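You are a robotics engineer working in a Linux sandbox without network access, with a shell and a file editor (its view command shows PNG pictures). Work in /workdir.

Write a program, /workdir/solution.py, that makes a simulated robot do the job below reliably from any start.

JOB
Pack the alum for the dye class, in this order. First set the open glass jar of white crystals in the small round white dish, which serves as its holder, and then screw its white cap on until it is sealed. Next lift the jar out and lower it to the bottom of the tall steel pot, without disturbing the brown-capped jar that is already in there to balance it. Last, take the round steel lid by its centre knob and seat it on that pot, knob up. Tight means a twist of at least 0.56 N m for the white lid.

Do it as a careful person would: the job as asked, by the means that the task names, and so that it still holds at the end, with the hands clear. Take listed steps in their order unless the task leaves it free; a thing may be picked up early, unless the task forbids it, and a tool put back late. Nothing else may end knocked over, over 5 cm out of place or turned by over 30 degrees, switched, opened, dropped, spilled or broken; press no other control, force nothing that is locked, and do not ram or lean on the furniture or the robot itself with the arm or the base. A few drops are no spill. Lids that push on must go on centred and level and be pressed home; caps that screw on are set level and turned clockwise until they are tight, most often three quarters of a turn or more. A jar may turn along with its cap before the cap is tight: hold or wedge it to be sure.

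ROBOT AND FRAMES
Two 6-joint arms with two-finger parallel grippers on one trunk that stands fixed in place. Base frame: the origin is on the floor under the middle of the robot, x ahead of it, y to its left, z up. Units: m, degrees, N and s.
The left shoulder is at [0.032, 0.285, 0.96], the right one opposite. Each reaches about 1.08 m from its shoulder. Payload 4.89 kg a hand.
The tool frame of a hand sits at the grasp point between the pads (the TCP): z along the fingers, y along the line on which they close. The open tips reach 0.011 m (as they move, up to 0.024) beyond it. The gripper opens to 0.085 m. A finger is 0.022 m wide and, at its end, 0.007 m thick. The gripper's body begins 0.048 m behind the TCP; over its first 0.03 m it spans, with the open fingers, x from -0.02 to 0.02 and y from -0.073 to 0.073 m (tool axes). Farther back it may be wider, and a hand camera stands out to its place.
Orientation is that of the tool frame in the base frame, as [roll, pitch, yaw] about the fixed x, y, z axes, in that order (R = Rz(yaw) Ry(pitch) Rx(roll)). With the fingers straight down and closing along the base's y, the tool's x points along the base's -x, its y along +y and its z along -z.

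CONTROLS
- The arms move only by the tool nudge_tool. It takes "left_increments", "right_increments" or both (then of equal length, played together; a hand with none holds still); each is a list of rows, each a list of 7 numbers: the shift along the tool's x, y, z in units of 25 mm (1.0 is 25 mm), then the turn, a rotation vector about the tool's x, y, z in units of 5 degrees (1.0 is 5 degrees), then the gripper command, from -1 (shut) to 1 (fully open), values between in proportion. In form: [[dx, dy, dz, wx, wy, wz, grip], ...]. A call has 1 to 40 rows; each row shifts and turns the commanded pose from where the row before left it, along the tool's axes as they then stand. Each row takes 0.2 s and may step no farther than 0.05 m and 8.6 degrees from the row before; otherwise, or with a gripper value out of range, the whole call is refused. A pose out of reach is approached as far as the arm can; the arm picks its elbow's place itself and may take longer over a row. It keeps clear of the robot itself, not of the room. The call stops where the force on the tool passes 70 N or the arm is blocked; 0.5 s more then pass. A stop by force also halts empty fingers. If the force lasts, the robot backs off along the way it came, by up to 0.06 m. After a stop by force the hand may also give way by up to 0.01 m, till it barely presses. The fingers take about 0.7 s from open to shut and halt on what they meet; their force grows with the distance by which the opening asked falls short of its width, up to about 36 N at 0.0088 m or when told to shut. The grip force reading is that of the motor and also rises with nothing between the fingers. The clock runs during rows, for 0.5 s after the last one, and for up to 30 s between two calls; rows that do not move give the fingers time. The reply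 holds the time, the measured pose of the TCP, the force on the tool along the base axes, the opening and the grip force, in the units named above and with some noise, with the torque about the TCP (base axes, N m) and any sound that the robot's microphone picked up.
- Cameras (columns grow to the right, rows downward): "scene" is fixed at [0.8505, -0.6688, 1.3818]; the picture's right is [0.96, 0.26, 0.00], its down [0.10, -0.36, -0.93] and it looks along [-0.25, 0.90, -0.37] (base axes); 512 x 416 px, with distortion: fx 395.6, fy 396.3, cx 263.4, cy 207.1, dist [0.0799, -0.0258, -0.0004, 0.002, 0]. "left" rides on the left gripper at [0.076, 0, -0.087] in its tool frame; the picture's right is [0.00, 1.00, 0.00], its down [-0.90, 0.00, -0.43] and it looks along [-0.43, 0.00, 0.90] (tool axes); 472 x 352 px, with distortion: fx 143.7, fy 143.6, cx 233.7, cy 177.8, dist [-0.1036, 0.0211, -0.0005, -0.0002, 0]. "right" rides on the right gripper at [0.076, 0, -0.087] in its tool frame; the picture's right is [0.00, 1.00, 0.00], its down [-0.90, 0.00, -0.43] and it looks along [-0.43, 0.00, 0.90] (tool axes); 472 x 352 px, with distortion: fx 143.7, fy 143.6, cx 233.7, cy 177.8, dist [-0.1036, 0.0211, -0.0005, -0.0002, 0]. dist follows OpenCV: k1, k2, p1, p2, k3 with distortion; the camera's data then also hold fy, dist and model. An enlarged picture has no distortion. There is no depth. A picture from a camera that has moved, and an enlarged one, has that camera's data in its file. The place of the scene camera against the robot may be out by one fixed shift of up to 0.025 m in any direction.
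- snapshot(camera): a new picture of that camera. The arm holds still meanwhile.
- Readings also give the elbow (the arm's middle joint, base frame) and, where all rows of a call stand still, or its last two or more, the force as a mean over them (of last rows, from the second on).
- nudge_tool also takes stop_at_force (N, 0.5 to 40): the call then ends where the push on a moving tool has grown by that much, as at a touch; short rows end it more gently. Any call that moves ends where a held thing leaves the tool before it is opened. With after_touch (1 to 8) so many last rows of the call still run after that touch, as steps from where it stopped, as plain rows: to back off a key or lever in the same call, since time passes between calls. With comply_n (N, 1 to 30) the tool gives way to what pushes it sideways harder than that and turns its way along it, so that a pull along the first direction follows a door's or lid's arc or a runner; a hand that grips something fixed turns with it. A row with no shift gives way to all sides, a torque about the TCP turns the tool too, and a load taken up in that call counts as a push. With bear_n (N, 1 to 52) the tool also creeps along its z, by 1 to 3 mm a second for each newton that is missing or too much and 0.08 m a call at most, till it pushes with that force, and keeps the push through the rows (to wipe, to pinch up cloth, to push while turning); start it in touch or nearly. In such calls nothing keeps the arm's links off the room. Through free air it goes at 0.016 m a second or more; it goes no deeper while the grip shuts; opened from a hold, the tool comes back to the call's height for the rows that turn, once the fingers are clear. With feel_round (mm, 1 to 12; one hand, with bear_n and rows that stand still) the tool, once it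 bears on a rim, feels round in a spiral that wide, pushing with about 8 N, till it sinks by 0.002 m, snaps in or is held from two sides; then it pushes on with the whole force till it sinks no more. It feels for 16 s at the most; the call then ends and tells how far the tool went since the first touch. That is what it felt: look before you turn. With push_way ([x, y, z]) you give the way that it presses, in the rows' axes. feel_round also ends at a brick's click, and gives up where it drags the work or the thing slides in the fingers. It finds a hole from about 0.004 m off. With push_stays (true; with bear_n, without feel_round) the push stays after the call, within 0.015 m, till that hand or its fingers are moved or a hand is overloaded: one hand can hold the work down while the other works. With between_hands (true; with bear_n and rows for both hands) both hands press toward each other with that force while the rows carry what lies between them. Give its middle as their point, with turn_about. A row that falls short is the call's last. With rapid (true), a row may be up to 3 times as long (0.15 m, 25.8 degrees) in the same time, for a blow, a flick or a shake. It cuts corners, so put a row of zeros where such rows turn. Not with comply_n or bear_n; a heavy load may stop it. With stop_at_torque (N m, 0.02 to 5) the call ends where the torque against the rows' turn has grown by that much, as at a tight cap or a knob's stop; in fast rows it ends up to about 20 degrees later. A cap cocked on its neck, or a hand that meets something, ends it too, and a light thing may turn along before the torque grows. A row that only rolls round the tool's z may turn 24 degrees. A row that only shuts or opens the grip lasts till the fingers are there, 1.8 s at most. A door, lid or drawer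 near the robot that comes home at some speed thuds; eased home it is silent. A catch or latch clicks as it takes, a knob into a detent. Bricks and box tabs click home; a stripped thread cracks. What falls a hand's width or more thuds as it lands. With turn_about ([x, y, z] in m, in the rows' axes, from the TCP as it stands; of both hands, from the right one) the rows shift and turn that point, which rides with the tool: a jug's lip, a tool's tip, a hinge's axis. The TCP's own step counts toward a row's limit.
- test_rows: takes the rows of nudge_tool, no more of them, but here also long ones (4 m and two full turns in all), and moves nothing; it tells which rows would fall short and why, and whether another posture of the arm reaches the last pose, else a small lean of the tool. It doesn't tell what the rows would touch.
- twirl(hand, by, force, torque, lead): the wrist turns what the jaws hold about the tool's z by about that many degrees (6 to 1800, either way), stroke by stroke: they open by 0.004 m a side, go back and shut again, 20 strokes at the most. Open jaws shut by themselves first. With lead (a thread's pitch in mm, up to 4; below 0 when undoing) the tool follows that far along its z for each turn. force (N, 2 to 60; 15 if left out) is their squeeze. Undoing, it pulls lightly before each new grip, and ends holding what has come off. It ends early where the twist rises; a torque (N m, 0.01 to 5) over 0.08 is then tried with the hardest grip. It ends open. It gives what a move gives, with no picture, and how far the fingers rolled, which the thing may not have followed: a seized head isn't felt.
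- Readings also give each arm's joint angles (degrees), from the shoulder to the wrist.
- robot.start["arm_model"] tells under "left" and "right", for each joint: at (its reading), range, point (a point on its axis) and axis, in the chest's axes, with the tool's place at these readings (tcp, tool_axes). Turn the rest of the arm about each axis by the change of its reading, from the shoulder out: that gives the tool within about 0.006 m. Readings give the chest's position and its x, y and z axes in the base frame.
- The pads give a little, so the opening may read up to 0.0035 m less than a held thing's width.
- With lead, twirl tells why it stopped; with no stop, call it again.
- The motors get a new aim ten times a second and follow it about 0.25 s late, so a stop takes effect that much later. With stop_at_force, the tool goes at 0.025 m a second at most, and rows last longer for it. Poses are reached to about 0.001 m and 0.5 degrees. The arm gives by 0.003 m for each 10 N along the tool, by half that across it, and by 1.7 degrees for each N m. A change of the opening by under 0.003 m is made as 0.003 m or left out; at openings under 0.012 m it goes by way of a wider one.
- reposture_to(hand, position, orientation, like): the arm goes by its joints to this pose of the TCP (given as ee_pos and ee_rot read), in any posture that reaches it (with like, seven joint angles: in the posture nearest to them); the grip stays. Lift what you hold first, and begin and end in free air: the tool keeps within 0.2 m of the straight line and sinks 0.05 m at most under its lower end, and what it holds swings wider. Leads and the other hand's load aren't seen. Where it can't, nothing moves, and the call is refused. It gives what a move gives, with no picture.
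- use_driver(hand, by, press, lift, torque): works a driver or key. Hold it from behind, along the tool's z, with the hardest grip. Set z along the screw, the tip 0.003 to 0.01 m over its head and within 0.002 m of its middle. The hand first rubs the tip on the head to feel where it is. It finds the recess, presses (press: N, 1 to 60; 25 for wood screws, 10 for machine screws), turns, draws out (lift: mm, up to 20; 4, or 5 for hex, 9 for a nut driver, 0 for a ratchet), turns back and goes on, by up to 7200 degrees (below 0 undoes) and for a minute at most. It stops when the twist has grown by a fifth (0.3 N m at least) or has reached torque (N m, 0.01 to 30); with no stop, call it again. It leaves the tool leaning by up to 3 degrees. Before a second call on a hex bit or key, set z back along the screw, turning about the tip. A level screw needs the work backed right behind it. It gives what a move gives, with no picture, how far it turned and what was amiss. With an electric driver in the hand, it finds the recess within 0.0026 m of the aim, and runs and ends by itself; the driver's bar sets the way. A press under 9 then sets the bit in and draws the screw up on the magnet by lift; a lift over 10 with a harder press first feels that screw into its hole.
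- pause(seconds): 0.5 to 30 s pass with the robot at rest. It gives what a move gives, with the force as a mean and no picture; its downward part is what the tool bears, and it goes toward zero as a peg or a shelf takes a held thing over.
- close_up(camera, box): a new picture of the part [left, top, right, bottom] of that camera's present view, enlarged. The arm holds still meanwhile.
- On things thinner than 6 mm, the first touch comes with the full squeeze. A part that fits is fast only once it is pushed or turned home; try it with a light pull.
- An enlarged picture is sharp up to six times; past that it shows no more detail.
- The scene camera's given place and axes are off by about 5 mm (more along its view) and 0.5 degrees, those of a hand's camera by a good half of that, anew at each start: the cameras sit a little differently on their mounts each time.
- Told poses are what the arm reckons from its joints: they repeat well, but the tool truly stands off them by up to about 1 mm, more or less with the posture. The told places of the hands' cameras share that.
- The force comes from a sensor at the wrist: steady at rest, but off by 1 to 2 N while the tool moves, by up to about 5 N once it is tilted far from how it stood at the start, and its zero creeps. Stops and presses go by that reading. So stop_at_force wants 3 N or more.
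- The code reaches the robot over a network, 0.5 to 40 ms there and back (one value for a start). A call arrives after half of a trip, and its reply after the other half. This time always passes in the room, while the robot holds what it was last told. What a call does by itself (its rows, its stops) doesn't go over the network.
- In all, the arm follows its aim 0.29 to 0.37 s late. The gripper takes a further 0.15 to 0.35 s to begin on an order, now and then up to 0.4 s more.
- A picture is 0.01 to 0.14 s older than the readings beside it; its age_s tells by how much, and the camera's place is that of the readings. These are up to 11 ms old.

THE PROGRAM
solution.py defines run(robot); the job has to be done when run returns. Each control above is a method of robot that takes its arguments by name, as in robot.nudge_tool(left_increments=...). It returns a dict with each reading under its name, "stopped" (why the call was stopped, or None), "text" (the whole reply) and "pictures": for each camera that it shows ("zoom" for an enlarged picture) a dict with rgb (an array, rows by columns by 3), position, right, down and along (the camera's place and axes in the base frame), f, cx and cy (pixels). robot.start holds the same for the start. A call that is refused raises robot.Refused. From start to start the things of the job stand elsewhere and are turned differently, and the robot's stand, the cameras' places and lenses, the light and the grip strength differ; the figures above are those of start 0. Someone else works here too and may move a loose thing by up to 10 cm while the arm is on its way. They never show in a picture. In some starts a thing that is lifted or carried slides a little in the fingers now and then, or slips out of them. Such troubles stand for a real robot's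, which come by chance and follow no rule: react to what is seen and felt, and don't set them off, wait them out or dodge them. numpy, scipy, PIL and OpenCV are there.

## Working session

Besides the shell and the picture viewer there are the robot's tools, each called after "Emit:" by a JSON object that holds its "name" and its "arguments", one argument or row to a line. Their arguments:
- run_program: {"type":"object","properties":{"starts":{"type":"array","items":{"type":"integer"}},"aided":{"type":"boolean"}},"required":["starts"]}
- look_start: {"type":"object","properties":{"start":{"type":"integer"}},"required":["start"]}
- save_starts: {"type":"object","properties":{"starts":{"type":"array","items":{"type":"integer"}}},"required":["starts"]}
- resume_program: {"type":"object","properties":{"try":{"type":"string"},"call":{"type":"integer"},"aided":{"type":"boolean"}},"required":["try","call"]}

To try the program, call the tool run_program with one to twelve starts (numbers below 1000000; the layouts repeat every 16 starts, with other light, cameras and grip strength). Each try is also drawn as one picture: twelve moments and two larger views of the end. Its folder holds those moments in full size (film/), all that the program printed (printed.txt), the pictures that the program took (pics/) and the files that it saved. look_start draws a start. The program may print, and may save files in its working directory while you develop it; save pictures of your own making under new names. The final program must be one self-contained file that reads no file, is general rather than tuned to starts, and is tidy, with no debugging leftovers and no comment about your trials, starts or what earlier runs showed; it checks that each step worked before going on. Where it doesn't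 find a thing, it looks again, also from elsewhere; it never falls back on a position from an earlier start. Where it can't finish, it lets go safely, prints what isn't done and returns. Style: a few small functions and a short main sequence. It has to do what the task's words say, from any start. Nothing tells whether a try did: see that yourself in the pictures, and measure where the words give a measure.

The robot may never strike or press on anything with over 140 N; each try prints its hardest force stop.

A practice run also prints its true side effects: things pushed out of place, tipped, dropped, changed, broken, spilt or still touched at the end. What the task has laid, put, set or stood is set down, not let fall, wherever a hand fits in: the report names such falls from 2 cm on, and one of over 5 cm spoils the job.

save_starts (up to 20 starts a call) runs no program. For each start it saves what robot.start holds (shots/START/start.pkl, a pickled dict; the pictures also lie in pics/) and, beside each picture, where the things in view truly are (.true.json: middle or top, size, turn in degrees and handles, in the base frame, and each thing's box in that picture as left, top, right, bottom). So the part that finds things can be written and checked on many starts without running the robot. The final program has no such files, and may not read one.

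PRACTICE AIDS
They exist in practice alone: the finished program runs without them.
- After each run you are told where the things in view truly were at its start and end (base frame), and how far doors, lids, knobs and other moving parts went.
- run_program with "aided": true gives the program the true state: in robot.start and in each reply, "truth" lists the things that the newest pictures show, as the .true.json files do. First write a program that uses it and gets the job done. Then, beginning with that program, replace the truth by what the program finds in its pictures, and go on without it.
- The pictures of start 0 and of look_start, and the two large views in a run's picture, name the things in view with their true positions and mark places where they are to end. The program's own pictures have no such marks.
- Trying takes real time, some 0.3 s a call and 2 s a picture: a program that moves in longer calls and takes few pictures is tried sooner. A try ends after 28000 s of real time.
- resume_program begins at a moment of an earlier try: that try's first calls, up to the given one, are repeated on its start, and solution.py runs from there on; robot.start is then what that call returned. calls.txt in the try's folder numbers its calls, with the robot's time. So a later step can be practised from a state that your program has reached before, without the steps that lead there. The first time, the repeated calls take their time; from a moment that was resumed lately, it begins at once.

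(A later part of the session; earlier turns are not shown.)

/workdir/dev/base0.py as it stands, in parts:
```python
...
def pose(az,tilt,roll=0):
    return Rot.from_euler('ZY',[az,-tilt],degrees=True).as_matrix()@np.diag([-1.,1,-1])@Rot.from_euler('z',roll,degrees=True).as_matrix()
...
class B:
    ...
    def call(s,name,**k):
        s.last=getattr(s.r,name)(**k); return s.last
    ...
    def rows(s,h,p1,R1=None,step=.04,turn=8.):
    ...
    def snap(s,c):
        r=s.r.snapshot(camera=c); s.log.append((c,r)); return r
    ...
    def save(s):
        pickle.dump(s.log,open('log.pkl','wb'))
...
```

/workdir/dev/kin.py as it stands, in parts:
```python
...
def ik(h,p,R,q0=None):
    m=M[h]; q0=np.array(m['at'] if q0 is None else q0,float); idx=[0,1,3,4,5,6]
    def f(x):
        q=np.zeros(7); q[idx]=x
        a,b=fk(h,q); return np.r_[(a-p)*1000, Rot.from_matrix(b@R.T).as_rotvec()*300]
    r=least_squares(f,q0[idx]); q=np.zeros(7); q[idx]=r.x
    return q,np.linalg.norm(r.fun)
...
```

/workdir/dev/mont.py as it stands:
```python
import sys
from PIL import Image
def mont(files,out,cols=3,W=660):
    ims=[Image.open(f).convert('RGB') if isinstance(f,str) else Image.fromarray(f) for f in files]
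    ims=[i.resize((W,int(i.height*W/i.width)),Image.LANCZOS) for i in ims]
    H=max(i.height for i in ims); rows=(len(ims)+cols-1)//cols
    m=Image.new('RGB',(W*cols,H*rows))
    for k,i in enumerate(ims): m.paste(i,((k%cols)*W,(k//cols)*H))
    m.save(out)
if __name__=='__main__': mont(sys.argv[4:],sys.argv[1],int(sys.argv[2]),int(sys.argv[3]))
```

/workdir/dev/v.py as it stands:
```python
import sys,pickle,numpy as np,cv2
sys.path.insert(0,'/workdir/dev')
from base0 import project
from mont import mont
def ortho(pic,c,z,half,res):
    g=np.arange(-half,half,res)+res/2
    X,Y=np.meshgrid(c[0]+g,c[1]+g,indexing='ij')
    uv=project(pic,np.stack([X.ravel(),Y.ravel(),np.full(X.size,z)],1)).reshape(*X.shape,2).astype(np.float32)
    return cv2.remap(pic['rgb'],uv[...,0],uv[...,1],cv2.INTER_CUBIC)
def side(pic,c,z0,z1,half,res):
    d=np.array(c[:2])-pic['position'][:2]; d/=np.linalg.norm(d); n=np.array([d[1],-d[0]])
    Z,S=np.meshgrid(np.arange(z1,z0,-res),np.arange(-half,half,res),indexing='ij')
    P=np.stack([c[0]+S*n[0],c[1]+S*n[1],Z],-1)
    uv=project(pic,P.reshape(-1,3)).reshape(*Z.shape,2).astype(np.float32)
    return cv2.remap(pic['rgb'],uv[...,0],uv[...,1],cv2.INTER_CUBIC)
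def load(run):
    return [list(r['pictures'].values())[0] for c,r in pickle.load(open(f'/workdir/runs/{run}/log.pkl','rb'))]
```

Emit:
{"name": "run_program", "arguments": {
  "starts": [0],
  "aided": true
}}

```text
start 0: the program ran to its end; ended at 48 s after 37 calls; force stops 0; side effects: alum jar is still touched; alum jar/cap is still touched; picture: runs/005_start0/film.png
truly, at the start (base frame, m): alum jar middle [0.619, -0.065, 0.909], turned 104.0 degrees; weighing dish top [0.687, 0.059, 0.868], turned 27.0 degrees; mordant pot middle [0.887, 0.02, 0.956], turned -91.0 degrees; stock pot lid middle [0.746, 0.407, 0.89], turned -71.0 degrees
truly, at the end (base frame, m): alum jar middle [0.685, 0.059, 0.917], turned 105.0 degrees; weighing dish top [0.687, 0.059, 0.868], turned 27.0 degrees; mordant pot middle [0.887, 0.02, 0.956], turned -91.0 degrees; stock pot lid middle [0.746, 0.407, 0.89], turned -71.0 degrees; white lid middle [0.687, 0.059, 0.973], turned -109.0 degrees; weighing dish middle [0.687, 0.059, 0.883], turned 27.0 degrees; brown lid middle [0.892, 0.079, 0.959], turned -91.0 degrees; kitchen scale middle [0.77, -0.35, 0.869], turned -90.0 degrees; woad dye bottle pump middle [1.106, -0.01, 1.065], slid to -0.0 (shut 0.0, open 0.013); weld dye bottle pump middle [1.106, 0.19, 1.065], slid to -0.0 (shut 0.0, open 0.013)
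truly, parts that move: kitchen scale tare button slides from 0 (shut) to 2 (open) mm: -0 at the start, -0 to -0 on the way, -0 at the end; dye bench second drawer slides from 0 (shut) to 340 (open) mm: 0 at the start, 0 to 0 on the way, 0 at the end; woad dye bottle pump slides from 0 (shut) to 13 (open) mm: -0 at the start, -0 to -0 on the way, -0 at the end; weld dye bottle pump slides from 0 (shut) to 13 (open) mm: -0 at the start, -0 to -0 on the way, -0 at the end; dye bench third drawer slides from 0 (shut) to 340 (open) mm: 0 at the start, 0 to 0 on the way, 0 at the end
0.03, 0.01] w 0.0849 q [8.9, 29.0, 0.0, 93.1, 122.0, 90.3, 8.8] [] 25.1
fingers right -1 None [0.6702, -0.1904, 0.8817] F [0.2, 0.0, 0.1] T [-0.01, 0.01, 0.01] w 0.0596 36.2 27.2
move right [ 0.67 -0.19  1.02] err [-0.4 -0.5  0.2] rot 0.54 None F [0.6, 0.0, 0.4] T [0.0, 0.1, 0.0] w 0.0596 q [8.7, 21.6, 0.0, 82.1, 103.8, 89.8, 9.1] [] 29.4
move right [0.687 0.059 1.02 ] err [-0.9  0.4 -1.1] rot 0.44 None F [0.2, -0.2, -0.4] T [0.05, 0.03, 0.03] w 0.0596 q [27.8, 42.2, 0.0, 49.8, 92.0, 90.3, 46.7] [] 31.5
move left [0.5931 0.0918 1.0266] err [-0.2  0.1  0.7] rot 0.12 None F [-1.0, 1.0, 2.2] T [0.03, 0.26, -0.12] w 0.0851 q [19.2, 19.2, 0.0, 128.5, 214.6, 89.9, -0.1] [] 34.0
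move left [0.5931 0.0918 0.9266] err [ 0.7 -0.2 -0.8] rot 0.11 None F [-1.2, 0.8, 2.0] T [0.02, 0.22, -0.06] w 0.0851 q [19.2, 35.5, 0.0, 129.2, 231.8, 89.9, -0.1] [] 35.3
move right [0.687 0.059 0.995] err [ 0.1 -0.5 -0.5] rot 0.17 None F [0.3, 0.1, 0.0] T [0.0, 0.01, 0.01] w 0.0596 q [27.6, 42.6, 0.0, 52.6, 95.1, 90.1, 47.0] [] 36.6
move right [0.687 0.059 0.965] err [ 0.4 -0.2 22.5] rot 0.25 stopped in row 12 (right hand): the force on the tool changed by as much as was asked; the commanded pose now lies on the row's line, as far along as the tool got F [0.4, -0.2, 1.2] T [0.01, 0.03, 0.01] w 0.0596 q [27.6, 42.8, 0.0, 53.4, 96.0, 90.1, 47.0] [] 39.5
time_s: 41.2
left_ee_pos: [0.5936, 0.0916, 0.9259]
left_ee_rot: [180.0, 67.1, 160.7]
left_contact_force: [-0.9, 0.9, 1.9]
left_mean force: [-1.1, 0.94, 1.91]
left_wrist_torque: [0.01, 0.22, -0.07]
left_gripper_width: 0.0851
left_finger_force: 0.0
left_joint angles: [19.2, 35.5, 0.0, 129.2, 231.7, 89.9, -0.1]
left_elbow: [0.291, 0.332, 1.3062]
right_ee_pos: [0.6872, 0.0589, 0.9872]
right_ee_rot: [-179.9, -0.2, 160.6]
right_contact_force: [0.6, -0.5, 7.9]
right_mean force: [0.28, -0.48, 6.6]
right_wrist_torque: [0.04, 0.26, 0.01]
right_gripper_width: 0.0596
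right_finger_force: 35.7
right_joint angles: [27.5, 42.8, 0.0, 53.3, 95.9, 89.9, 47.0]
right_elbow: [0.3129, -0.28, 1.2719]
right joints allow a turn about the tool's z of: [120.0, -220.0]
chest position: [-0.0002, -0.0001, 0.96]
chest axes: [[1.0, 0.0, 0.0002], [0.0, 1.0, 0.0], [-0.0002, 0.0, 1.0]]
move left [0.68   0.0614 0.9266] err [ 0.2 -0.   0.1] rot 0.04 None F [-1.0, 1.3, 1.7] T [-0.03, 0.2, -0.13] w 0.0851 q [19.2, 40.4, 0.0, 114.5, 221.9, 89.9, 0.0] [] 45.5
fingers left -1 None [0.6799, 0.0612, 0.927] F [-0.9, 1.4, 1.6] T [-0.03, 0.17, -0.11] w 0.0692 35.9 47.7
[0.4, -0.4, 7.6]
```

```bash
cd /workdir; head -12 runs/005_start0/printed.txt | cut -c1-330 | sed 's/q \[.*//'; cd dev; python3 -c "
from v import *
L=load('005_start0'); mont([l['rgb'] for l in L[1:]],'../pics/a.png',4,500)"
```

```text
move right [ 0.66 -0.13  1.17] err [-0.2 -0.3 -0.3] rot 0.2 None F [-0.1, 0.8, 0.0] T [-0.11, -0.03, 0.03] w 0.0851 
move right [ 0.619 -0.065  1.   ] err [ 0.5  0.2 -0.2] rot 0.22 None F [0.2, -0.1, 0.1] T [0.02, 0.02, 0.0] w 0.0851 
move right [ 0.619 -0.065  0.923] err [0.3 0.4 0.4] rot 0.22 None F [0.3, 0.2, 0.1] T [-0.03, 0.03, 0.01] w 0.0851 
fingers right -1 None [0.6193, -0.0647, 0.9234] F [0.5, 0.3, 0.2] T [-0.04, 0.08, 0.03] w 0.0672 35.6 8.1
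move right [ 0.619 -0.065  0.99 ] err [-0.1  0.1 -0.3] rot 0.2 None F [0.2, 0.0, -2.2] T [-0.02, 0.03, 0.01] w 0.0672 
move right [0.687 0.059 0.99 ] err [-0.3  0.3  0.1] rot 0.2 None F [0.4, 0.3, -1.7] T [-0.03, 0.06, 0.01] w 0.0672 
move right [0.687 0.059 0.94 ] err [ 0.4 -0.5 -0.6] rot 0.2 None F [0.6, 0.3, -1.8] T [-0.06, 0.06, 0.0] w 0.0672 
move right [0.687 0.059 0.925] err [-0.7  0.3  6.4] rot 0.32 stopped in row 8 (right hand): the force on the tool changed by as much as was asked; the commanded pose now lies on the row's line, as far along as the tool got F [0.3, -0.3, -1.0] T [0.03, 0.04, 0.01] w 0.0672 
fingers right 1 None [0.6863, 0.0593, 0.9315] F [0.5, 0.0, 0.8] T [-0.01, 0.07, 0.02] w 0.0849 0.0 17.7
move right [0.687 0.059 1.04 ] err [ 0.  -0.5 -0.3] rot 0.1 None F [0.3, 0.1, -0.1] T [-0.01, 0.06, 0.01] w 0.0849 
move right [ 0.67 -0.19  1.04] err [ 0.5 -0.5 -1.4] rot 0.32 None F [0.1, -0.1, -0.2] T [-0.01, 0.03, 0.0] w 0.0849 
move right [ 0.67 -0.19  0.95] err [0.3 0.6 0.7] rot 0.22 None F [0.6, -0.4, 0.4] T [0.06, 0.07, 0.0] w 0.0849 
```

View /workdir/pics/a.png

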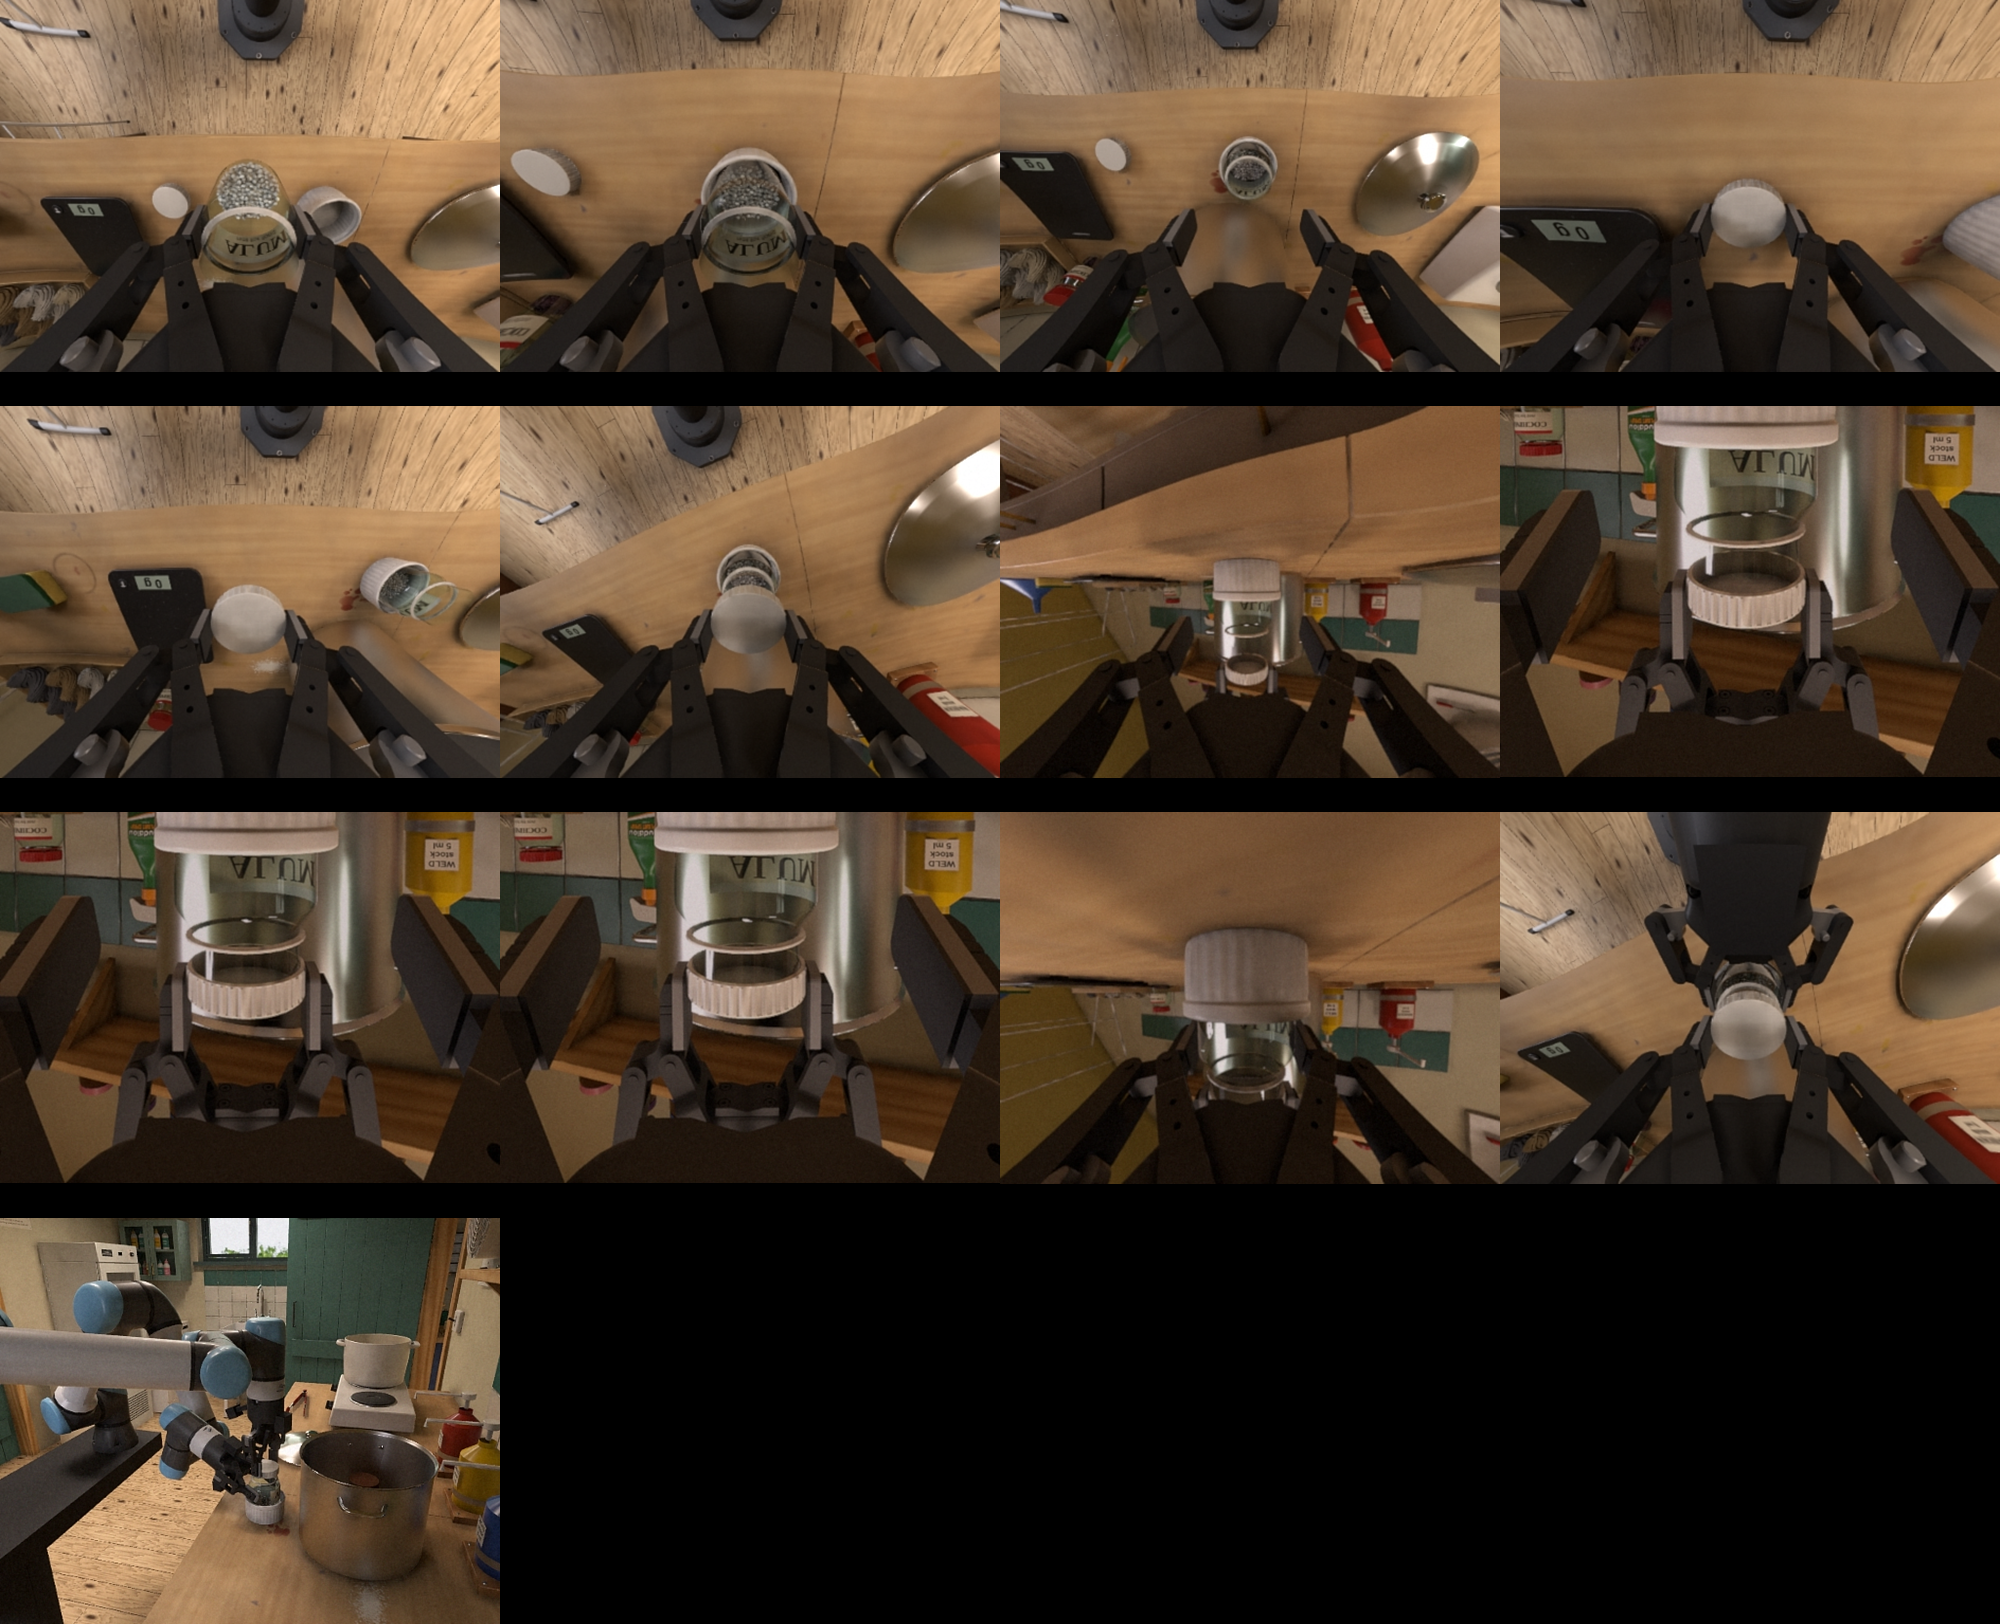

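```bash
cd /workdir; cat dev/base0.py > solution.py; cat >> solution.py <<'E'
def show(b,tag):
    r=b.last; print(tag,r['right_ee_pos'],r['right_ee_rot'],'F',r['right_contact_force'],'T',r['right_wrist_torque'],'w',r['right_gripper_width'],'| L',r['left_contact_force'],r['left_wrist_torque'],r['left_gripper_width'],(r['stopped'] or '')[:60],[ (k,v) for k,v in r.items() if 'sound' in k or 'hear' in k])
def run(robot):
    b=B(robot); b.grip={'left':-1,'right':-1}
    b.call('pause',seconds=.5)
    r=b.call('nudge_tool',right_increments=[[0,0,0,0,0,0,-1]]*3,bear_n=10,feel_round=4)
    print({k:v for k,v in r.items() if not k.startswith(('left','right','chest','text','truth'))}, r['text'][-500:]); show(b,'felt')
    b.snap('left')
    def turn(a,g,**k):
        n=int(np.ceil(abs(a)/5)); b.call('nudge_tool',right_increments=[[0,0,0,0,0,a/n/5,g]]*n,**k)
    turn(25,-1,bear_n=8,stop_at_torque=.7); show(b,'turn')
    for i in range(8):
        b.call('nudge_tool',right_increments=[[0,0,0,0,0,0,.62]]); turn(-50,.62)
        b.call('nudge_tool',right_increments=[[0,0,0,0,0,0,-1]]); show(b,'grip')
        turn(50,-1,bear_n=8,stop_at_torque=.7); show(b,'turn')
        print([(t['name'],t['centre'],t['yaw'],t['tilt']) for t in b.snap('right')['truth'] if t['name'] in('white lid','alum jar')])
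        if b.last['stopped']: break
    b.save()
E
```

```text
(no output)
```

Emit:
{"name": "resume_program", "arguments": {
  "try": "005_start0",
  "call": 37,
  "aided": true
}}

```text
start 0: the program ran to its end; ended at 94 s after 24 calls; force stops 0; side effects: alum jar is still touched; alum jar/cap is still touched; picture: runs/006_start0/film.png
truly, at the start (base frame, m): alum jar middle [0.619, -0.065, 0.909], turned 104.0 degrees; weighing dish top [0.687, 0.059, 0.868], turned 27.0 degrees; mordant pot middle [0.887, 0.02, 0.956], turned -91.0 degrees; stock pot lid middle [0.746, 0.407, 0.89], turned -71.0 degrees
truly, at the end (base frame, m): alum jar middle [0.685, 0.059, 0.917], turned 105.0 degrees; weighing dish top [0.687, 0.059, 0.868], turned 27.0 degrees; mordant pot middle [0.887, 0.02, 0.956], turned -91.0 degrees; stock pot lid middle [0.746, 0.407, 0.89], turned -71.0 degrees; white lid middle [0.685, 0.059, 0.963], turned 59.0 degrees; weighing dish middle [0.687, 0.059, 0.883], turned 27.0 degrees; brown lid middle [0.892, 0.079, 0.959], turned -91.0 degrees; kitchen scale middle [0.77, -0.35, 0.869], turned -90.0 degrees; woad dye bottle pump middle [1.106, -0.01, 1.065], slid to -0.0 (shut 0.0, open 0.013)
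truly, parts that move: dye bench second drawer slides from 0 (shut) to 340 (open) mm: 0 at the start, 0 to 0 on the way, 0 at the end; woad dye bottle pump slides from 0 (shut) to 13 (open) mm: -0 at the start, -0 to -0 on the way, -0 at the end; weld dye bottle pump slides from 0 (shut) to 13 (open) mm: -0 at the start, -0 to -0 on the way, -0 at the end; dye bench third drawer slides from 0 (shut) to 340 (open) mm: 0 at the start, 0 to 0 on the way, 0 at the end
e: 35.7
right_joint angles: [28.1, 42.2, 0.0, 56.0, 99.0, 91.3, 47.5]
right_elbow: [0.3081, -0.279, 1.275]
right joints allow a turn about the tool's z of: [120.0, -220.0]
the right tool went since the first touch: [-0.0027, 0.0007, -0.0078]
chest position: [-0.0001, -0.0001, 0.96]
chest axes: [[1.0, 0.0, 0.0], [0.0, 1.0, 0.0], [0.0, 0.0, 1.0]]
stopped in row 3 (right hand): it sank and bears again, or is held from two sides; the commanded pose is now the measured one
felt [0.6844, 0.0596, 0.979] [-179.8, 1.5, 160.6] F [0.8, 0.1, 1.2] T [-0.02, 0.03, 0.0] w 0.0596 | L [-1.4, 0.5, 1.3] [-0.05, 0.18, -0.1] 0.0692 stopped in row 3 (right hand): it sank and bears again, or i []
turn [0.6842, 0.0593, 0.9788] [179.8, 1.4, 135.6] F [2.4, 0.7, 7.3] T [-0.13, 0.39, 0.02] w 0.0596 | L [-0.8, -0.9, 1.8] [0.21, -0.17, -0.09] 0.0692  []
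grip [0.6846, 0.0596, 0.9752] [-179.5, 1.3, -174.5] F [0.6, 0.3, 2.6] T [-0.03, 0.03, 0.03] w 0.0596 | L [-0.9, 1.1, 1.7] [-0.02, 0.22, -0.13] 0.0692  []
turn [0.6845, 0.0594, 0.9746] [-180.0, 1.4, 135.8] F [-0.3, 0.0, 9.2] T [-0.5, 0.49, 0.02] w 0.0596 | L [0.3, 1.2, 3.6] [0.32, -0.1, -0.01] 0.0692  []
[('alum jar', [0.685, 0.059, 0.917], 105.0, 0), ('white lid', [0.685, 0.059, 0.964], 176.0, 0)]
grip [0.6845, 0.0595, 0.9714] [-179.2, 1.4, -174.5] F [0.4, 0.3, 0.1] T [0.01, 0.06, 0.01] w 0.0591 | L [-1.6, 1.0, 2.1] [-0.02, 0.22, -0.15] 0.0692  []
turn [0.6846, 0.0594, 0.9709] [-179.7, 1.4, 135.7] F [-2.5, 0.2, 7.4] T [-0.25, 0.02, 0.07] w 0.0591 | L [-0.9, -0.5, 1.4] [0.02, 0.38, -0.18] 0.0692  []
[('alum jar', [0.685, 0.059, 0.917], 105.0, 0), ('white lid', [0.685, 0.059, 0.964], 126.0, 0)]
grip [0.6845, 0.0596, 0.9674] [-179.4, 1.4, -174.3] F [0.3, 0.0, 2.5] T [0.01, 0.06, 0.03] w 0.0591 | L [-1.0, 1.2, 1.6] [-0.03, 0.2, -0.14] 0.0692  []
turn [0.6845, 0.0594, 0.9669] [-179.8, 1.3, 135.7] F [-3.4, -1.1, 8.2] T [-0.08, 0.0, 0.04] w 0.0591 | L [-2.0, 1.6, 1.7] [-0.12, 0.55, -0.19] 0.0692  []
[('alum jar', [0.685, 0.059, 0.917], 105.0, 0), ('white lid', [0.685, 0.059, 0.963], 76.0, 0)]
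grip [0.6849, 0.0597, 0.9635] [-179.4, 1.2, -174.4] F [0.1, -0.1, 0.3] T [0.05, 0.04, 0.01] w 0.0589 | L [-1.6, 0.5, 2.0] [0.01, 0.18, -0.02] 0.0692  []
turn [0.6848, 0.0595, 0.9635] [-179.8, 1.2, 169.1] F [0.0, 0.9, 0.3] T [0.02, -0.05, -0.5] w 0.0589 | L [-1.1, 0.7, 1.9] [0.07, 0.18, 0.42] 0.0692 stopped in row 5 (right hand): the torque grew by the amount []
[('alum jar', [0.685, 0.059, 0.917], 105.0, 0), ('white lid', [0.685, 0.059, 0.963], 59.0, 0)]
```

```bash
cd /workdir; tail -3 runs/006_start0/calls.txt; cat dev/base0.py > solution.py; cat >> solution.py <<'E'
def show(b,tag):
    r=b.last; print(tag,r['right_ee_pos'],r['right_ee_rot'],'T',r['right_wrist_torque'][2],'w',r['right_gripper_width'],'| L',r['left_wrist_torque'][2],(r['stopped'] or '')[:60],[ (k,v) for k,v in r.items() if 'sound' in k or 'hear' in k or 'mic' in k])
def run(robot):
    b=B(robot); b.grip={'left':-1,'right':-1}
    b.call('pause',seconds=.5); show(b,'p')
    for i in range(14):
        b.call('nudge_tool',right_increments=[[0,0,0,0,0,.2,-1]]*2); show(b,'t')
        if i%2: print([(t['yaw']) for t in b.snap('right')['truth'] if t['name'] in('white lid','alum jar')])
E
```

```text
59 92.2 s nudge_tool
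60 93.7 s nudge_tool
61 93.8 s snapshot
```

Emit:
{"name": "resume_program", "arguments": {
  "try": "006_start0",
  "call": 61,
  "aided": true
}}

```text
start 0: the program ran to its end; ended at 110 s after 22 calls; force stops 0; side effects: alum jar is still touched; alum jar/cap is still touched; picture: runs/007_start0/film.png
truly, at the start (base frame, m): alum jar middle [0.619, -0.065, 0.909], turned 104.0 degrees; weighing dish top [0.687, 0.059, 0.868], turned 27.0 degrees; mordant pot middle [0.887, 0.02, 0.956], turned -91.0 degrees; stock pot lid middle [0.746, 0.407, 0.89], turned -71.0 degrees
truly, at the end (base frame, m): alum jar middle [0.685, 0.059, 0.917], turned 104.0 degrees; weighing dish top [0.687, 0.059, 0.868], turned 27.0 degrees; mordant pot middle [0.887, 0.02, 0.956], turned -91.0 degrees; stock pot lid middle [0.746, 0.407, 0.89], turned -71.0 degrees; white lid middle [0.685, 0.059, 0.963], turned 33.0 degrees; weighing dish middle [0.687, 0.059, 0.883], turned 27.0 degrees; brown lid middle [0.892, 0.079, 0.959], turned -91.0 degrees; kitchen scale middle [0.77, -0.35, 0.869], turned -90.0 degrees; woad dye bottle pump middle [1.106, -0.01, 1.065], slid to -0.0 (shut 0.0, open 0.013)
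truly, parts that move: woad dye bottle pump slides from 0 (shut) to 13 (open) mm: -0 at the start, -0 to -0 on the way, -0 at the end; weld dye bottle pump slides from 0 (shut) to 13 (open) mm: -0 at the start, -0 to -0 on the way, -0 at the end
p [0.6848, 0.0593, 0.9637] [-179.8, 1.2, 169.6] T -0.39 w 0.0589 | L 0.29  []
t [0.6847, 0.0591, 0.9637] [-179.8, 1.2, 168.6] T 0.18 w 0.0589 | L -0.23  []
t [0.6846, 0.0591, 0.9637] [-179.8, 1.2, 167.4] T 0.55 w 0.0589 | L -0.64  []
[103.0, 58.0]
t [0.6846, 0.059, 0.9637] [-179.8, 1.2, 165.6] T 0.68 w 0.0589 | L -0.74  []
t [0.6846, 0.0589, 0.9637] [-179.8, 1.2, 163.5] T 0.75 w 0.0589 | L -0.79  []
[103.0, 54.0]
t [0.6846, 0.0589, 0.9637] [-179.9, 1.2, 161.4] T 0.7 w 0.0589 | L -0.8  []
t [0.6846, 0.0589, 0.9637] [-179.9, 1.1, 159.2] T 0.52 w 0.0589 | L -0.64  []
[103.0, 49.0]
t [0.6847, 0.0589, 0.9637] [-179.9, 1.1, 156.8] T 0.3 w 0.0589 | L -0.37  []
t [0.6847, 0.059, 0.9636] [-179.9, 1.1, 154.3] T 0.1 w 0.0589 | L -0.16  []
[104.0, 45.0]
t [0.6847, 0.059, 0.9636] [-179.9, 1.1, 152.2] T 0.06 w 0.0589 | L -0.17  []
t [0.6847, 0.059, 0.9636] [-179.9, 1.2, 150.6] T 0.06 w 0.0589 | L -0.14  []
[104.0, 41.0]
t [0.6847, 0.059, 0.9636] [-179.9, 1.2, 148.2] T 0.07 w 0.0589 | L -0.13  []
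t [0.6847, 0.059, 0.9635] [-179.9, 1.2, 146.4] T 0.06 w 0.0589 | L -0.18  []
[104.0, 37.0]
t [0.685, 0.0591, 0.9635] [-179.9, 1.2, 144.2] T 0.05 w 0.0589 | L -0.16  []
t [0.6848, 0.0589, 0.9635] [-179.9, 1.2, 142.9] T 0.22 w 0.0589 | L -0.33  []
[104.0, 33.0]
```

```bash
cd /workdir; cat dev/base0.py > solution.py; cat >> solution.py <<'E'
def show(b,tag):
    r=b.last; print(tag,r['right_ee_pos'][2],r['right_ee_rot'][2],'F',r['right_contact_force'],'T',r['right_wrist_torque'][2],'w',r['right_gripper_width'],'| L',r['left_wrist_torque'][2],(r['stopped'] or '')[:40],[ (k,v) for k,v in r.items() if k not in b.keys])
def run(robot):
    b=B(robot); b.grip={'left':-1,'right':-1}
    b.call('pause',seconds=.5); b.keys=set(b.last)
    c=np.array([.6848,.0594,.979]); az=-19.3
    def go(roll,**k):
        b.call('nudge_tool',right_increments=b.rows('right',c,pose(az,0,roll),turn=5),**k)
    def turn(a,g,**k):
        n=int(np.ceil(abs(a)/4)); b.call('nudge_tool',right_increments=[[0,0,0,0,0,a/n/5,g]]*n,**k)
    for i in range(10):
        b.call('nudge_tool',right_increments=[[0,0,0,0,0,0,.62]]); b.grip['right']=.62; go(-30)
        b.call('nudge_tool',right_increments=[[0,0,0,0,0,0,-1]])
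        turn(60,-1,bear_n=6,stop_at_torque=.3); show(b,'turn')
        print([(t['centre'][2],t['yaw']) for t in b.snap('right')['truth'] if t['name'] in('white lid','alum jar')])
        if b.last['stopped']: break
    for i in range(14):
        b.call('nudge_tool',right_increments=[[0,0,0,0,0,.2,-1]]*2); show(b,'t')
        if i%2: print([(t['yaw']) for t in b.snap('right')['truth'] if t['name'] in('white lid','alum jar')])
E
```

```text
(no output)
```

Emit:
{"name": "resume_program", "arguments": {
  "try": "006_start0",
  "call": 41,
  "aided": true
}}

```text
start 0: the program ran to its end; ended at 116 s after 42 calls; force stops 0; side effects: alum jar is still touched; alum jar/cap is still touched; picture: runs/008_start0/film.png
truly, at the start (base frame, m): alum jar middle [0.619, -0.065, 0.909], turned 104.0 degrees; weighing dish top [0.687, 0.059, 0.868], turned 27.0 degrees; mordant pot middle [0.887, 0.02, 0.956], turned -91.0 degrees; stock pot lid middle [0.746, 0.407, 0.89], turned -71.0 degrees
truly, at the end (base frame, m): alum jar middle [0.684, 0.059, 0.917], turned 102.0 degrees; weighing dish top [0.687, 0.059, 0.868], turned 27.0 degrees; mordant pot middle [0.887, 0.02, 0.956], turned -91.0 degrees; stock pot lid middle [0.746, 0.407, 0.89], turned -71.0 degrees; white lid middle [0.684, 0.059, 0.962], turned -23.0 degrees; weighing dish middle [0.687, 0.059, 0.883], turned 27.0 degrees; brown lid middle [0.892, 0.079, 0.959], turned -91.0 degrees; kitchen scale middle [0.77, -0.35, 0.869], turned -90.0 degrees; woad dye bottle pump middle [1.106, -0.01, 1.065], slid to -0.0 (shut 0.0, open 0.013)
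truly, parts that move: woad dye bottle pump slides from 0 (shut) to 13 (open) mm: -0 at the start, -0 to -0 on the way, -0 at the end; weld dye bottle pump slides from 0 (shut) to 13 (open) mm: -0 at the start, -0 to -0 on the way, -0 at the end
e tool's z of", [90.0, -250.0])]
[(0.917, 105.0), (0.963, 106.0)]
turn 0.9761 130.9 F [-0.8, -3.0, 6.1] T 0.07 w 0.0591 | L -0.12  [("right joints allow a turn about the tool's z of", [90.0, -250.0])]
[(0.917, 105.0), (0.963, 46.0)]
turn 0.9753 145.0 F [0.3, 0.2, 0.9] T -0.42 w 0.0596 | L 0.37 stopped in row 13 (right hand): the torq [("right joints allow a turn about the tool's z of", [110.0, -230.0]), ('stopped in row 13 (right hand)', 'the torque grew by the amount asked; the commanded pose is now the measured one')]
[(0.917, 106.0), (0.962, 1.0)]
t 0.9752 144.2 F [-0.8, -0.4, 1.7] T 0.16 w 0.0591 | L -0.2  [("right joints allow a turn about the tool's z of", [110.0, -230.0])]
t 0.9752 142.7 F [0.4, -0.4, 0.1] T 0.47 w 0.0591 | L -0.54  [("right joints allow a turn about the tool's z of", [110.0, -240.0])]
[104.0, -1.0]
t 0.9752 140.8 F [0.3, -0.3, 0.2] T 0.53 w 0.0591 | L -0.61  [("right joints allow a turn about the tool's z of", [100.0, -240.0])]
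t 0.9752 138.9 F [0.0, -0.3, -0.3] T 0.61 w 0.0596 | L -0.67  [("right joints allow a turn about the tool's z of", [100.0, -240.0])]
[104.0, -5.0]
t 0.9752 137.1 F [-0.2, -0.1, 0.2] T 0.68 w 0.0596 | L -0.73  [("right joints allow a turn about the tool's z of", [100.0, -240.0])]
t 0.9752 135.1 F [0.3, -0.6, 0.1] T 0.76 w 0.0596 | L -0.84  [("right joints allow a turn about the tool's z of", [100.0, -240.0])]
[104.0, -9.0]
t 0.9752 133.2 F [0.1, -0.7, 0.3] T 0.82 w 0.0596 | L -0.92  [("right joints allow a turn about the tool's z of", [100.0, -250.0])]
t 0.9751 131.4 F [-0.8, -0.7, 0.3] T 0.9 w 0.0596 | L -1.0  [("right joints allow a turn about the tool's z of", [90.0, -250.0])]
[103.0, -13.0]
t 0.9751 129.6 F [-0.5, -0.7, 0.3] T 0.97 w 0.0596 | L -1.04  [("right joints allow a turn about the tool's z of", [90.0, -250.0])]
t 0.9751 127.8 F [0.0, -1.0, 0.0] T 1.03 w 0.0596 | L -1.1  [("right joints allow a turn about the tool's z of", [90.0, -250.0])]
[103.0, -16.0]
t 0.9751 125.7 F [0.1, -0.8, 0.5] T 1.04 w 0.0596 | L -1.14  [("right joints allow a turn about the tool's z of", [90.0, -250.0])]
t 0.9751 123.9 F [-0.2, -0.6, 0.3] T 1.03 w 0.0596 | L -1.12  [("right joints allow a turn about the tool's z of", [90.0, -260.0])]
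[103.0, -20.0]
t 0.975 121.8 F [0.2, -0.5, 0.2] T 1.1 w 0.0596 | L -1.19  [("right joints allow a turn about the tool's z of", [80.0, -260.0])]
t 0.975 120.7 F [-0.8, -1.2, 0.5] T 1.61 w 0.0596 | L -1.67  [("right joints allow a turn about the tool's z of", [80.0, -260.0])]
[102.0, -23.0]
```

```bash
cd /workdir; grep -il "crack\|sound" runs/008_start0/printed.txt
cd dev; cat > plan.py <<'E'
import numpy as np, itertools
from base0 import pose
from kin import ik
def stretch(hand,p,R):
    s=1 if hand=='left' else -1
    W=p-.242*R[:,2]-np.array([.06,.42*s,.96]); r=np.hypot(*W[:2])
    a=np.arctan2(W[1],W[0])+s*np.arcsin(.134/r); n=np.array([-np.sin(a),np.cos(a),0])
    e=np.cross(R[:,2],n); e/=np.linalg.norm(e)
    V=W-.1*e; V-=n*(V@n)
    return np.linalg.norm(V), np.degrees(np.arctan2(R[:,1]@e,-R[:,0]@e))
def boxes():
    B=[(-.011,.011,.03,.05,-.019,.02),(-.014,.014,.03,.068,.02,.05),(-.014,.014,.03,.072,.05,.088),(-.02,.02,0,.042,.048,.1),(-.055,.0,0,.017,.082,.118),(.063,.098,0,.013,.082,.114)]
    P=[(x,y*g,-s) for b in B for x in b[:2] for y in np.linspace(*b[2:4],3) for s in np.linspace(*b[4:],4) for g in (1,-1)]
    P+=[(.039*np.cos(a),.039*np.sin(a),-s) for a in np.arange(0,6.28,.4) for s in (.1,.115,.13,.15,.17)]
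    return np.array(P)
H=boxes()
def clear(P,pot,brown):
    r=np.hypot(*(P[:,:2]-pot).T); w=np.where(r<.118,np.hypot(.117-r,np.maximum(P[:,2]-1.051,0)),P[:,2]-1.051)
    w=np.where((r>=.117)&(P[:,2]<1.051),.117-r,w)
    d=np.hypot(*(P[:,:2]-brown).T)-.031; b=np.where(d>0,np.hypot(d,np.maximum(P[:,2]-.968,0)),P[:,2]-.968)
    return min(w.min(),b.min())
if __name__=='__main__':
  for h in ('left','right'):
    p=np.array([.85,.1,1.1]); R=pose(10,30,150); q,e=ik(h,p,R,[10,50,0,30,100,90,150]); print(q.round(1),e,stretch(h,p,R),np.sqrt(.425**2+.392**2+2*.425*.392*np.cos(np.radians(q[3]))))
  for pot in [(0.937,0.07),(0.937,0.02),(0.887,0.07),(0.887,-0.03),(0.887,-0.13),(0.937,-0.13)]:
    pot=np.array(pot); brown=pot+[.005,.059]
    for h in ('left','right'):
      for roll in (0,180):
        best=(-1,)
        for az in range(-60,70,10):
          for t in range(10,50,5):
            R=pose(az,t,roll); G=H@R.T
            for u in np.arange(-.06,.061,.01):
              for v in np.arange(-.06,.011,.01):
                c=pot+[u,v]; j=min(.117-.035-np.hypot(u,v),np.linalg.norm(c-brown)-.068)
                if j<=best[0]: continue
                p=np.array([*c,.962])-.006*R[:,2]
                s,q7=stretch(h,p+[0,0,.205],R)
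                if s>.812 or abs(q7)>170 or abs(stretch(h,p,R)[1])>170: continue
                k=min(j,clear(G+p,pot,brown))
                if k>best[0]: best=(round(k,4),az,t,round(u,3),round(v,3),round(q7))
        print(pot,h,roll,*best)
E
time python3 plan.py
```

```text
[ 16.7  37.9   0.   56.8 121.9 103.  233.5] 3.3605200620136933e-13 (np.float64(0.7189487566867673), np.float64(126.4738873910458)) 0.7189633441540565
[ 27.4  55.6   0.   25.5 109.9  98.6 165.2] 5.362239185315944e-13 (np.float64(0.7968434503134408), np.float64(165.20193705385316)) 0.7969271597014529
[0.937 0.07 ] left 0 0.0182 -30 45 0.05 -0.03 13
[0.937 0.07 ] left 180 0.0195 -50 40 0.01 -0.04 -147
[0.937 0.07 ] right 0 -0.0377 30 45 0.0 0.0 -7
[0.937 0.07 ] right 180 -0.023 40 45 -0.01 0.01 164
[0.937 0.02 ] left 0 0.0025 -20 45 0.04 -0.01 3
[0.937 0.02 ] left 180 0.0094 -40 45 0.02 -0.04 -161
[0.937 0.02 ] right 0 -0.0166 10 45 0.03 -0.02 6
[0.937 0.02 ] right 180 -0.007 0 45 0.02 -0.03 -165
[0.887 0.07 ] left 0 0.0237 -30 35 0.05 -0.03 14
[0.887 0.07 ] left 180 0.0308 -60 35 0.02 -0.04 -135
[0.887 0.07 ] right 0 0.001 10 45 0.05 -0.02 9
[0.887 0.07 ] right 180 0.0029 0 40 0.02 -0.03 -161
[ 0.887 -0.03 ] left 0 0.0182 -30 45 0.05 -0.03 8
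[ 0.887 -0.03 ] left 180 0.0195 -50 40 0.01 -0.04 -154
[ 0.887 -0.03 ] right 0 0.0149 -20 45 0.06 -0.03 32
[ 0.887 -0.03 ] right 180 0.0149 -20 45 0.06 -0.03 -148
[ 0.887 -0.13 ] left 0 -0.0263 -50 45 -0.01 -0.03 20
[ 0.887 -0.13 ] left 180 -0.0092 -50 45 -0.01 -0.03 -160
[ 0.887 -0.13 ] right 0 0.0237 -30 35 0.05 -0.03 39
[ 0.887 -0.13 ] right 180 0.0255 -40 35 0.03 -0.04 -130
[ 0.937 -0.13 ] left 0 -0.0682 -40 45 -0.03 0.01 13
[ 0.937 -0.13 ] left 180 -0.0505 -40 45 -0.03 0.01 -167
[ 0.937 -0.13 ] right 0 0.0137 -30 45 0.04 -0.04 35
[ 0.937 -0.13 ] right 180 0.0165 -30 45 0.04 -0.04 -145
real	0m11.665s
user	0m11.654s
sys	0m0.056s
```

```bash
cd /workdir/dev; cat > plan2.py <<'E'
from plan import *
for pot in [(0.937,0.07),(0.937,0.02),(0.937,-0.03),(0.937,-0.08),(0.887,0.02),(0.887,-0.03),(0.887,-0.08),(0.937,-0.13)]:
    pot=np.array(pot); brown=pot+[.005,.059]
    for h in ('left','right'):
      out=[]
      for roll in (0,180):
       for zz in (.125,0):
        best=(-1,)
        for az in range(-60,70,10):
          for t in range(10,55,5):
            R=pose(az,t,roll); G=H@R.T
            for u in np.arange(-.06,.061,.01):
              for v in np.arange(-.06,.011,.01):
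                c=pot+[u,v]; j=min(.117-.035-np.hypot(u,v),np.linalg.norm(c-brown)-.068)
                if j<=best[0]: continue
                p=np.array([*c,.962])-.006*R[:,2]
                s,q7=stretch(h,p+[0,0,zz],R)
                if s>.812 or abs(q7)>170 or abs(stretch(h,p,R)[1])>170: continue
                k=min(j,clear(G+p,pot,brown))
                if k>best[0]: best=(round(k*1000),az,t,round(u*100),round(v*100)); best=(k,)+best
        out.append(best[1:])
      print(pot,h,*out)
E
time python3 plan2.py
```

```text
[0.937 0.07 ] left (22, -30, 40, 5, -3) (25, -40, 30, 4, -4) (29, -60, 35, 1, -4) (32, -60, 30, 2, -4)
[0.937 0.07 ] right (-3, 10, 50, 5, -2) (4, -10, 50, 5, -4) (-4, 0, 45, 3, -4) (5, 0, 35, 2, -3)
[0.937 0.02 ] left (18, -30, 45, 5, -3) (24, -30, 35, 5, -3) (24, -60, 40, 1, -4) (31, -60, 35, 2, -4)
[0.937 0.02 ] right (4, -10, 50, 5, -4) (12, -20, 45, 5, -4) (5, -10, 40, 2, -3) (12, -20, 45, 5, -4)
[ 0.937 -0.03 ] left (16, -30, 50, 5, -4) (22, -30, 40, 5, -3) (16, -40, 50, 4, -5) (29, -60, 35, 1, -4)
[ 0.937 -0.03 ] right (12, -20, 50, 5, -4) (18, -30, 45, 5, -3) (12, -20, 50, 5, -4) (20, -30, 40, 4, -4)
[ 0.937 -0.08 ] left (-4, -30, 50, 4, -1) (16, -40, 50, 4, -5) (3, -40, 45, 1, -3) (20, -50, 40, 1, -4)
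[ 0.937 -0.08 ] right (17, -30, 45, 5, -4) (24, -30, 35, 5, -3) (17, -30, 45, 5, -4) (26, -40, 35, 3, -4)
[0.887 0.02 ] left (25, -40, 30, 4, -4) (28, -50, 20, 3, -4) (32, -60, 30, 2, -4) (32, -60, 25, 2, -4)
[0.887 0.02 ] right (16, -30, 50, 5, -4) (24, -30, 35, 5, -3) (17, -30, 45, 4, -4) (26, -40, 35, 3, -4)
[ 0.887 -0.03 ] left (23, -40, 35, 4, -4) (26, -50, 25, 3, -4) (31, -60, 35, 2, -4) (32, -60, 25, 2, -4)
[ 0.887 -0.03 ] right (22, -30, 40, 5, -3) (25, -30, 20, 4, -3) (23, -30, 40, 5, -3) (31, -50, 30, 3, -4)
[ 0.887 -0.08 ] left (18, -30, 45, 5, -3) (24, -30, 35, 5, -3) (24, -60, 40, 1, -4) (31, -60, 35, 2, -4)
[ 0.887 -0.08 ] right (24, -30, 30, 5, -3) (28, -50, 20, 3, -4) (27, -50, 35, 2, -4) (32, -60, 25, 2, -4)
[ 0.937 -0.13 ] left (-29, -30, 50, 1, -1) (-7, -30, 50, 3, -2) (-23, -50, 45, -2, -2) (3, -40, 45, 1, -3)
[ 0.937 -0.13 ] right (22, -30, 40, 5, -3) (25, -40, 30, 4, -4) (23, -30, 40, 5, -3) (30, -50, 35, 3, -4)
real	0m28.497s
user	0m28.604s
sys	0m0.064s
```

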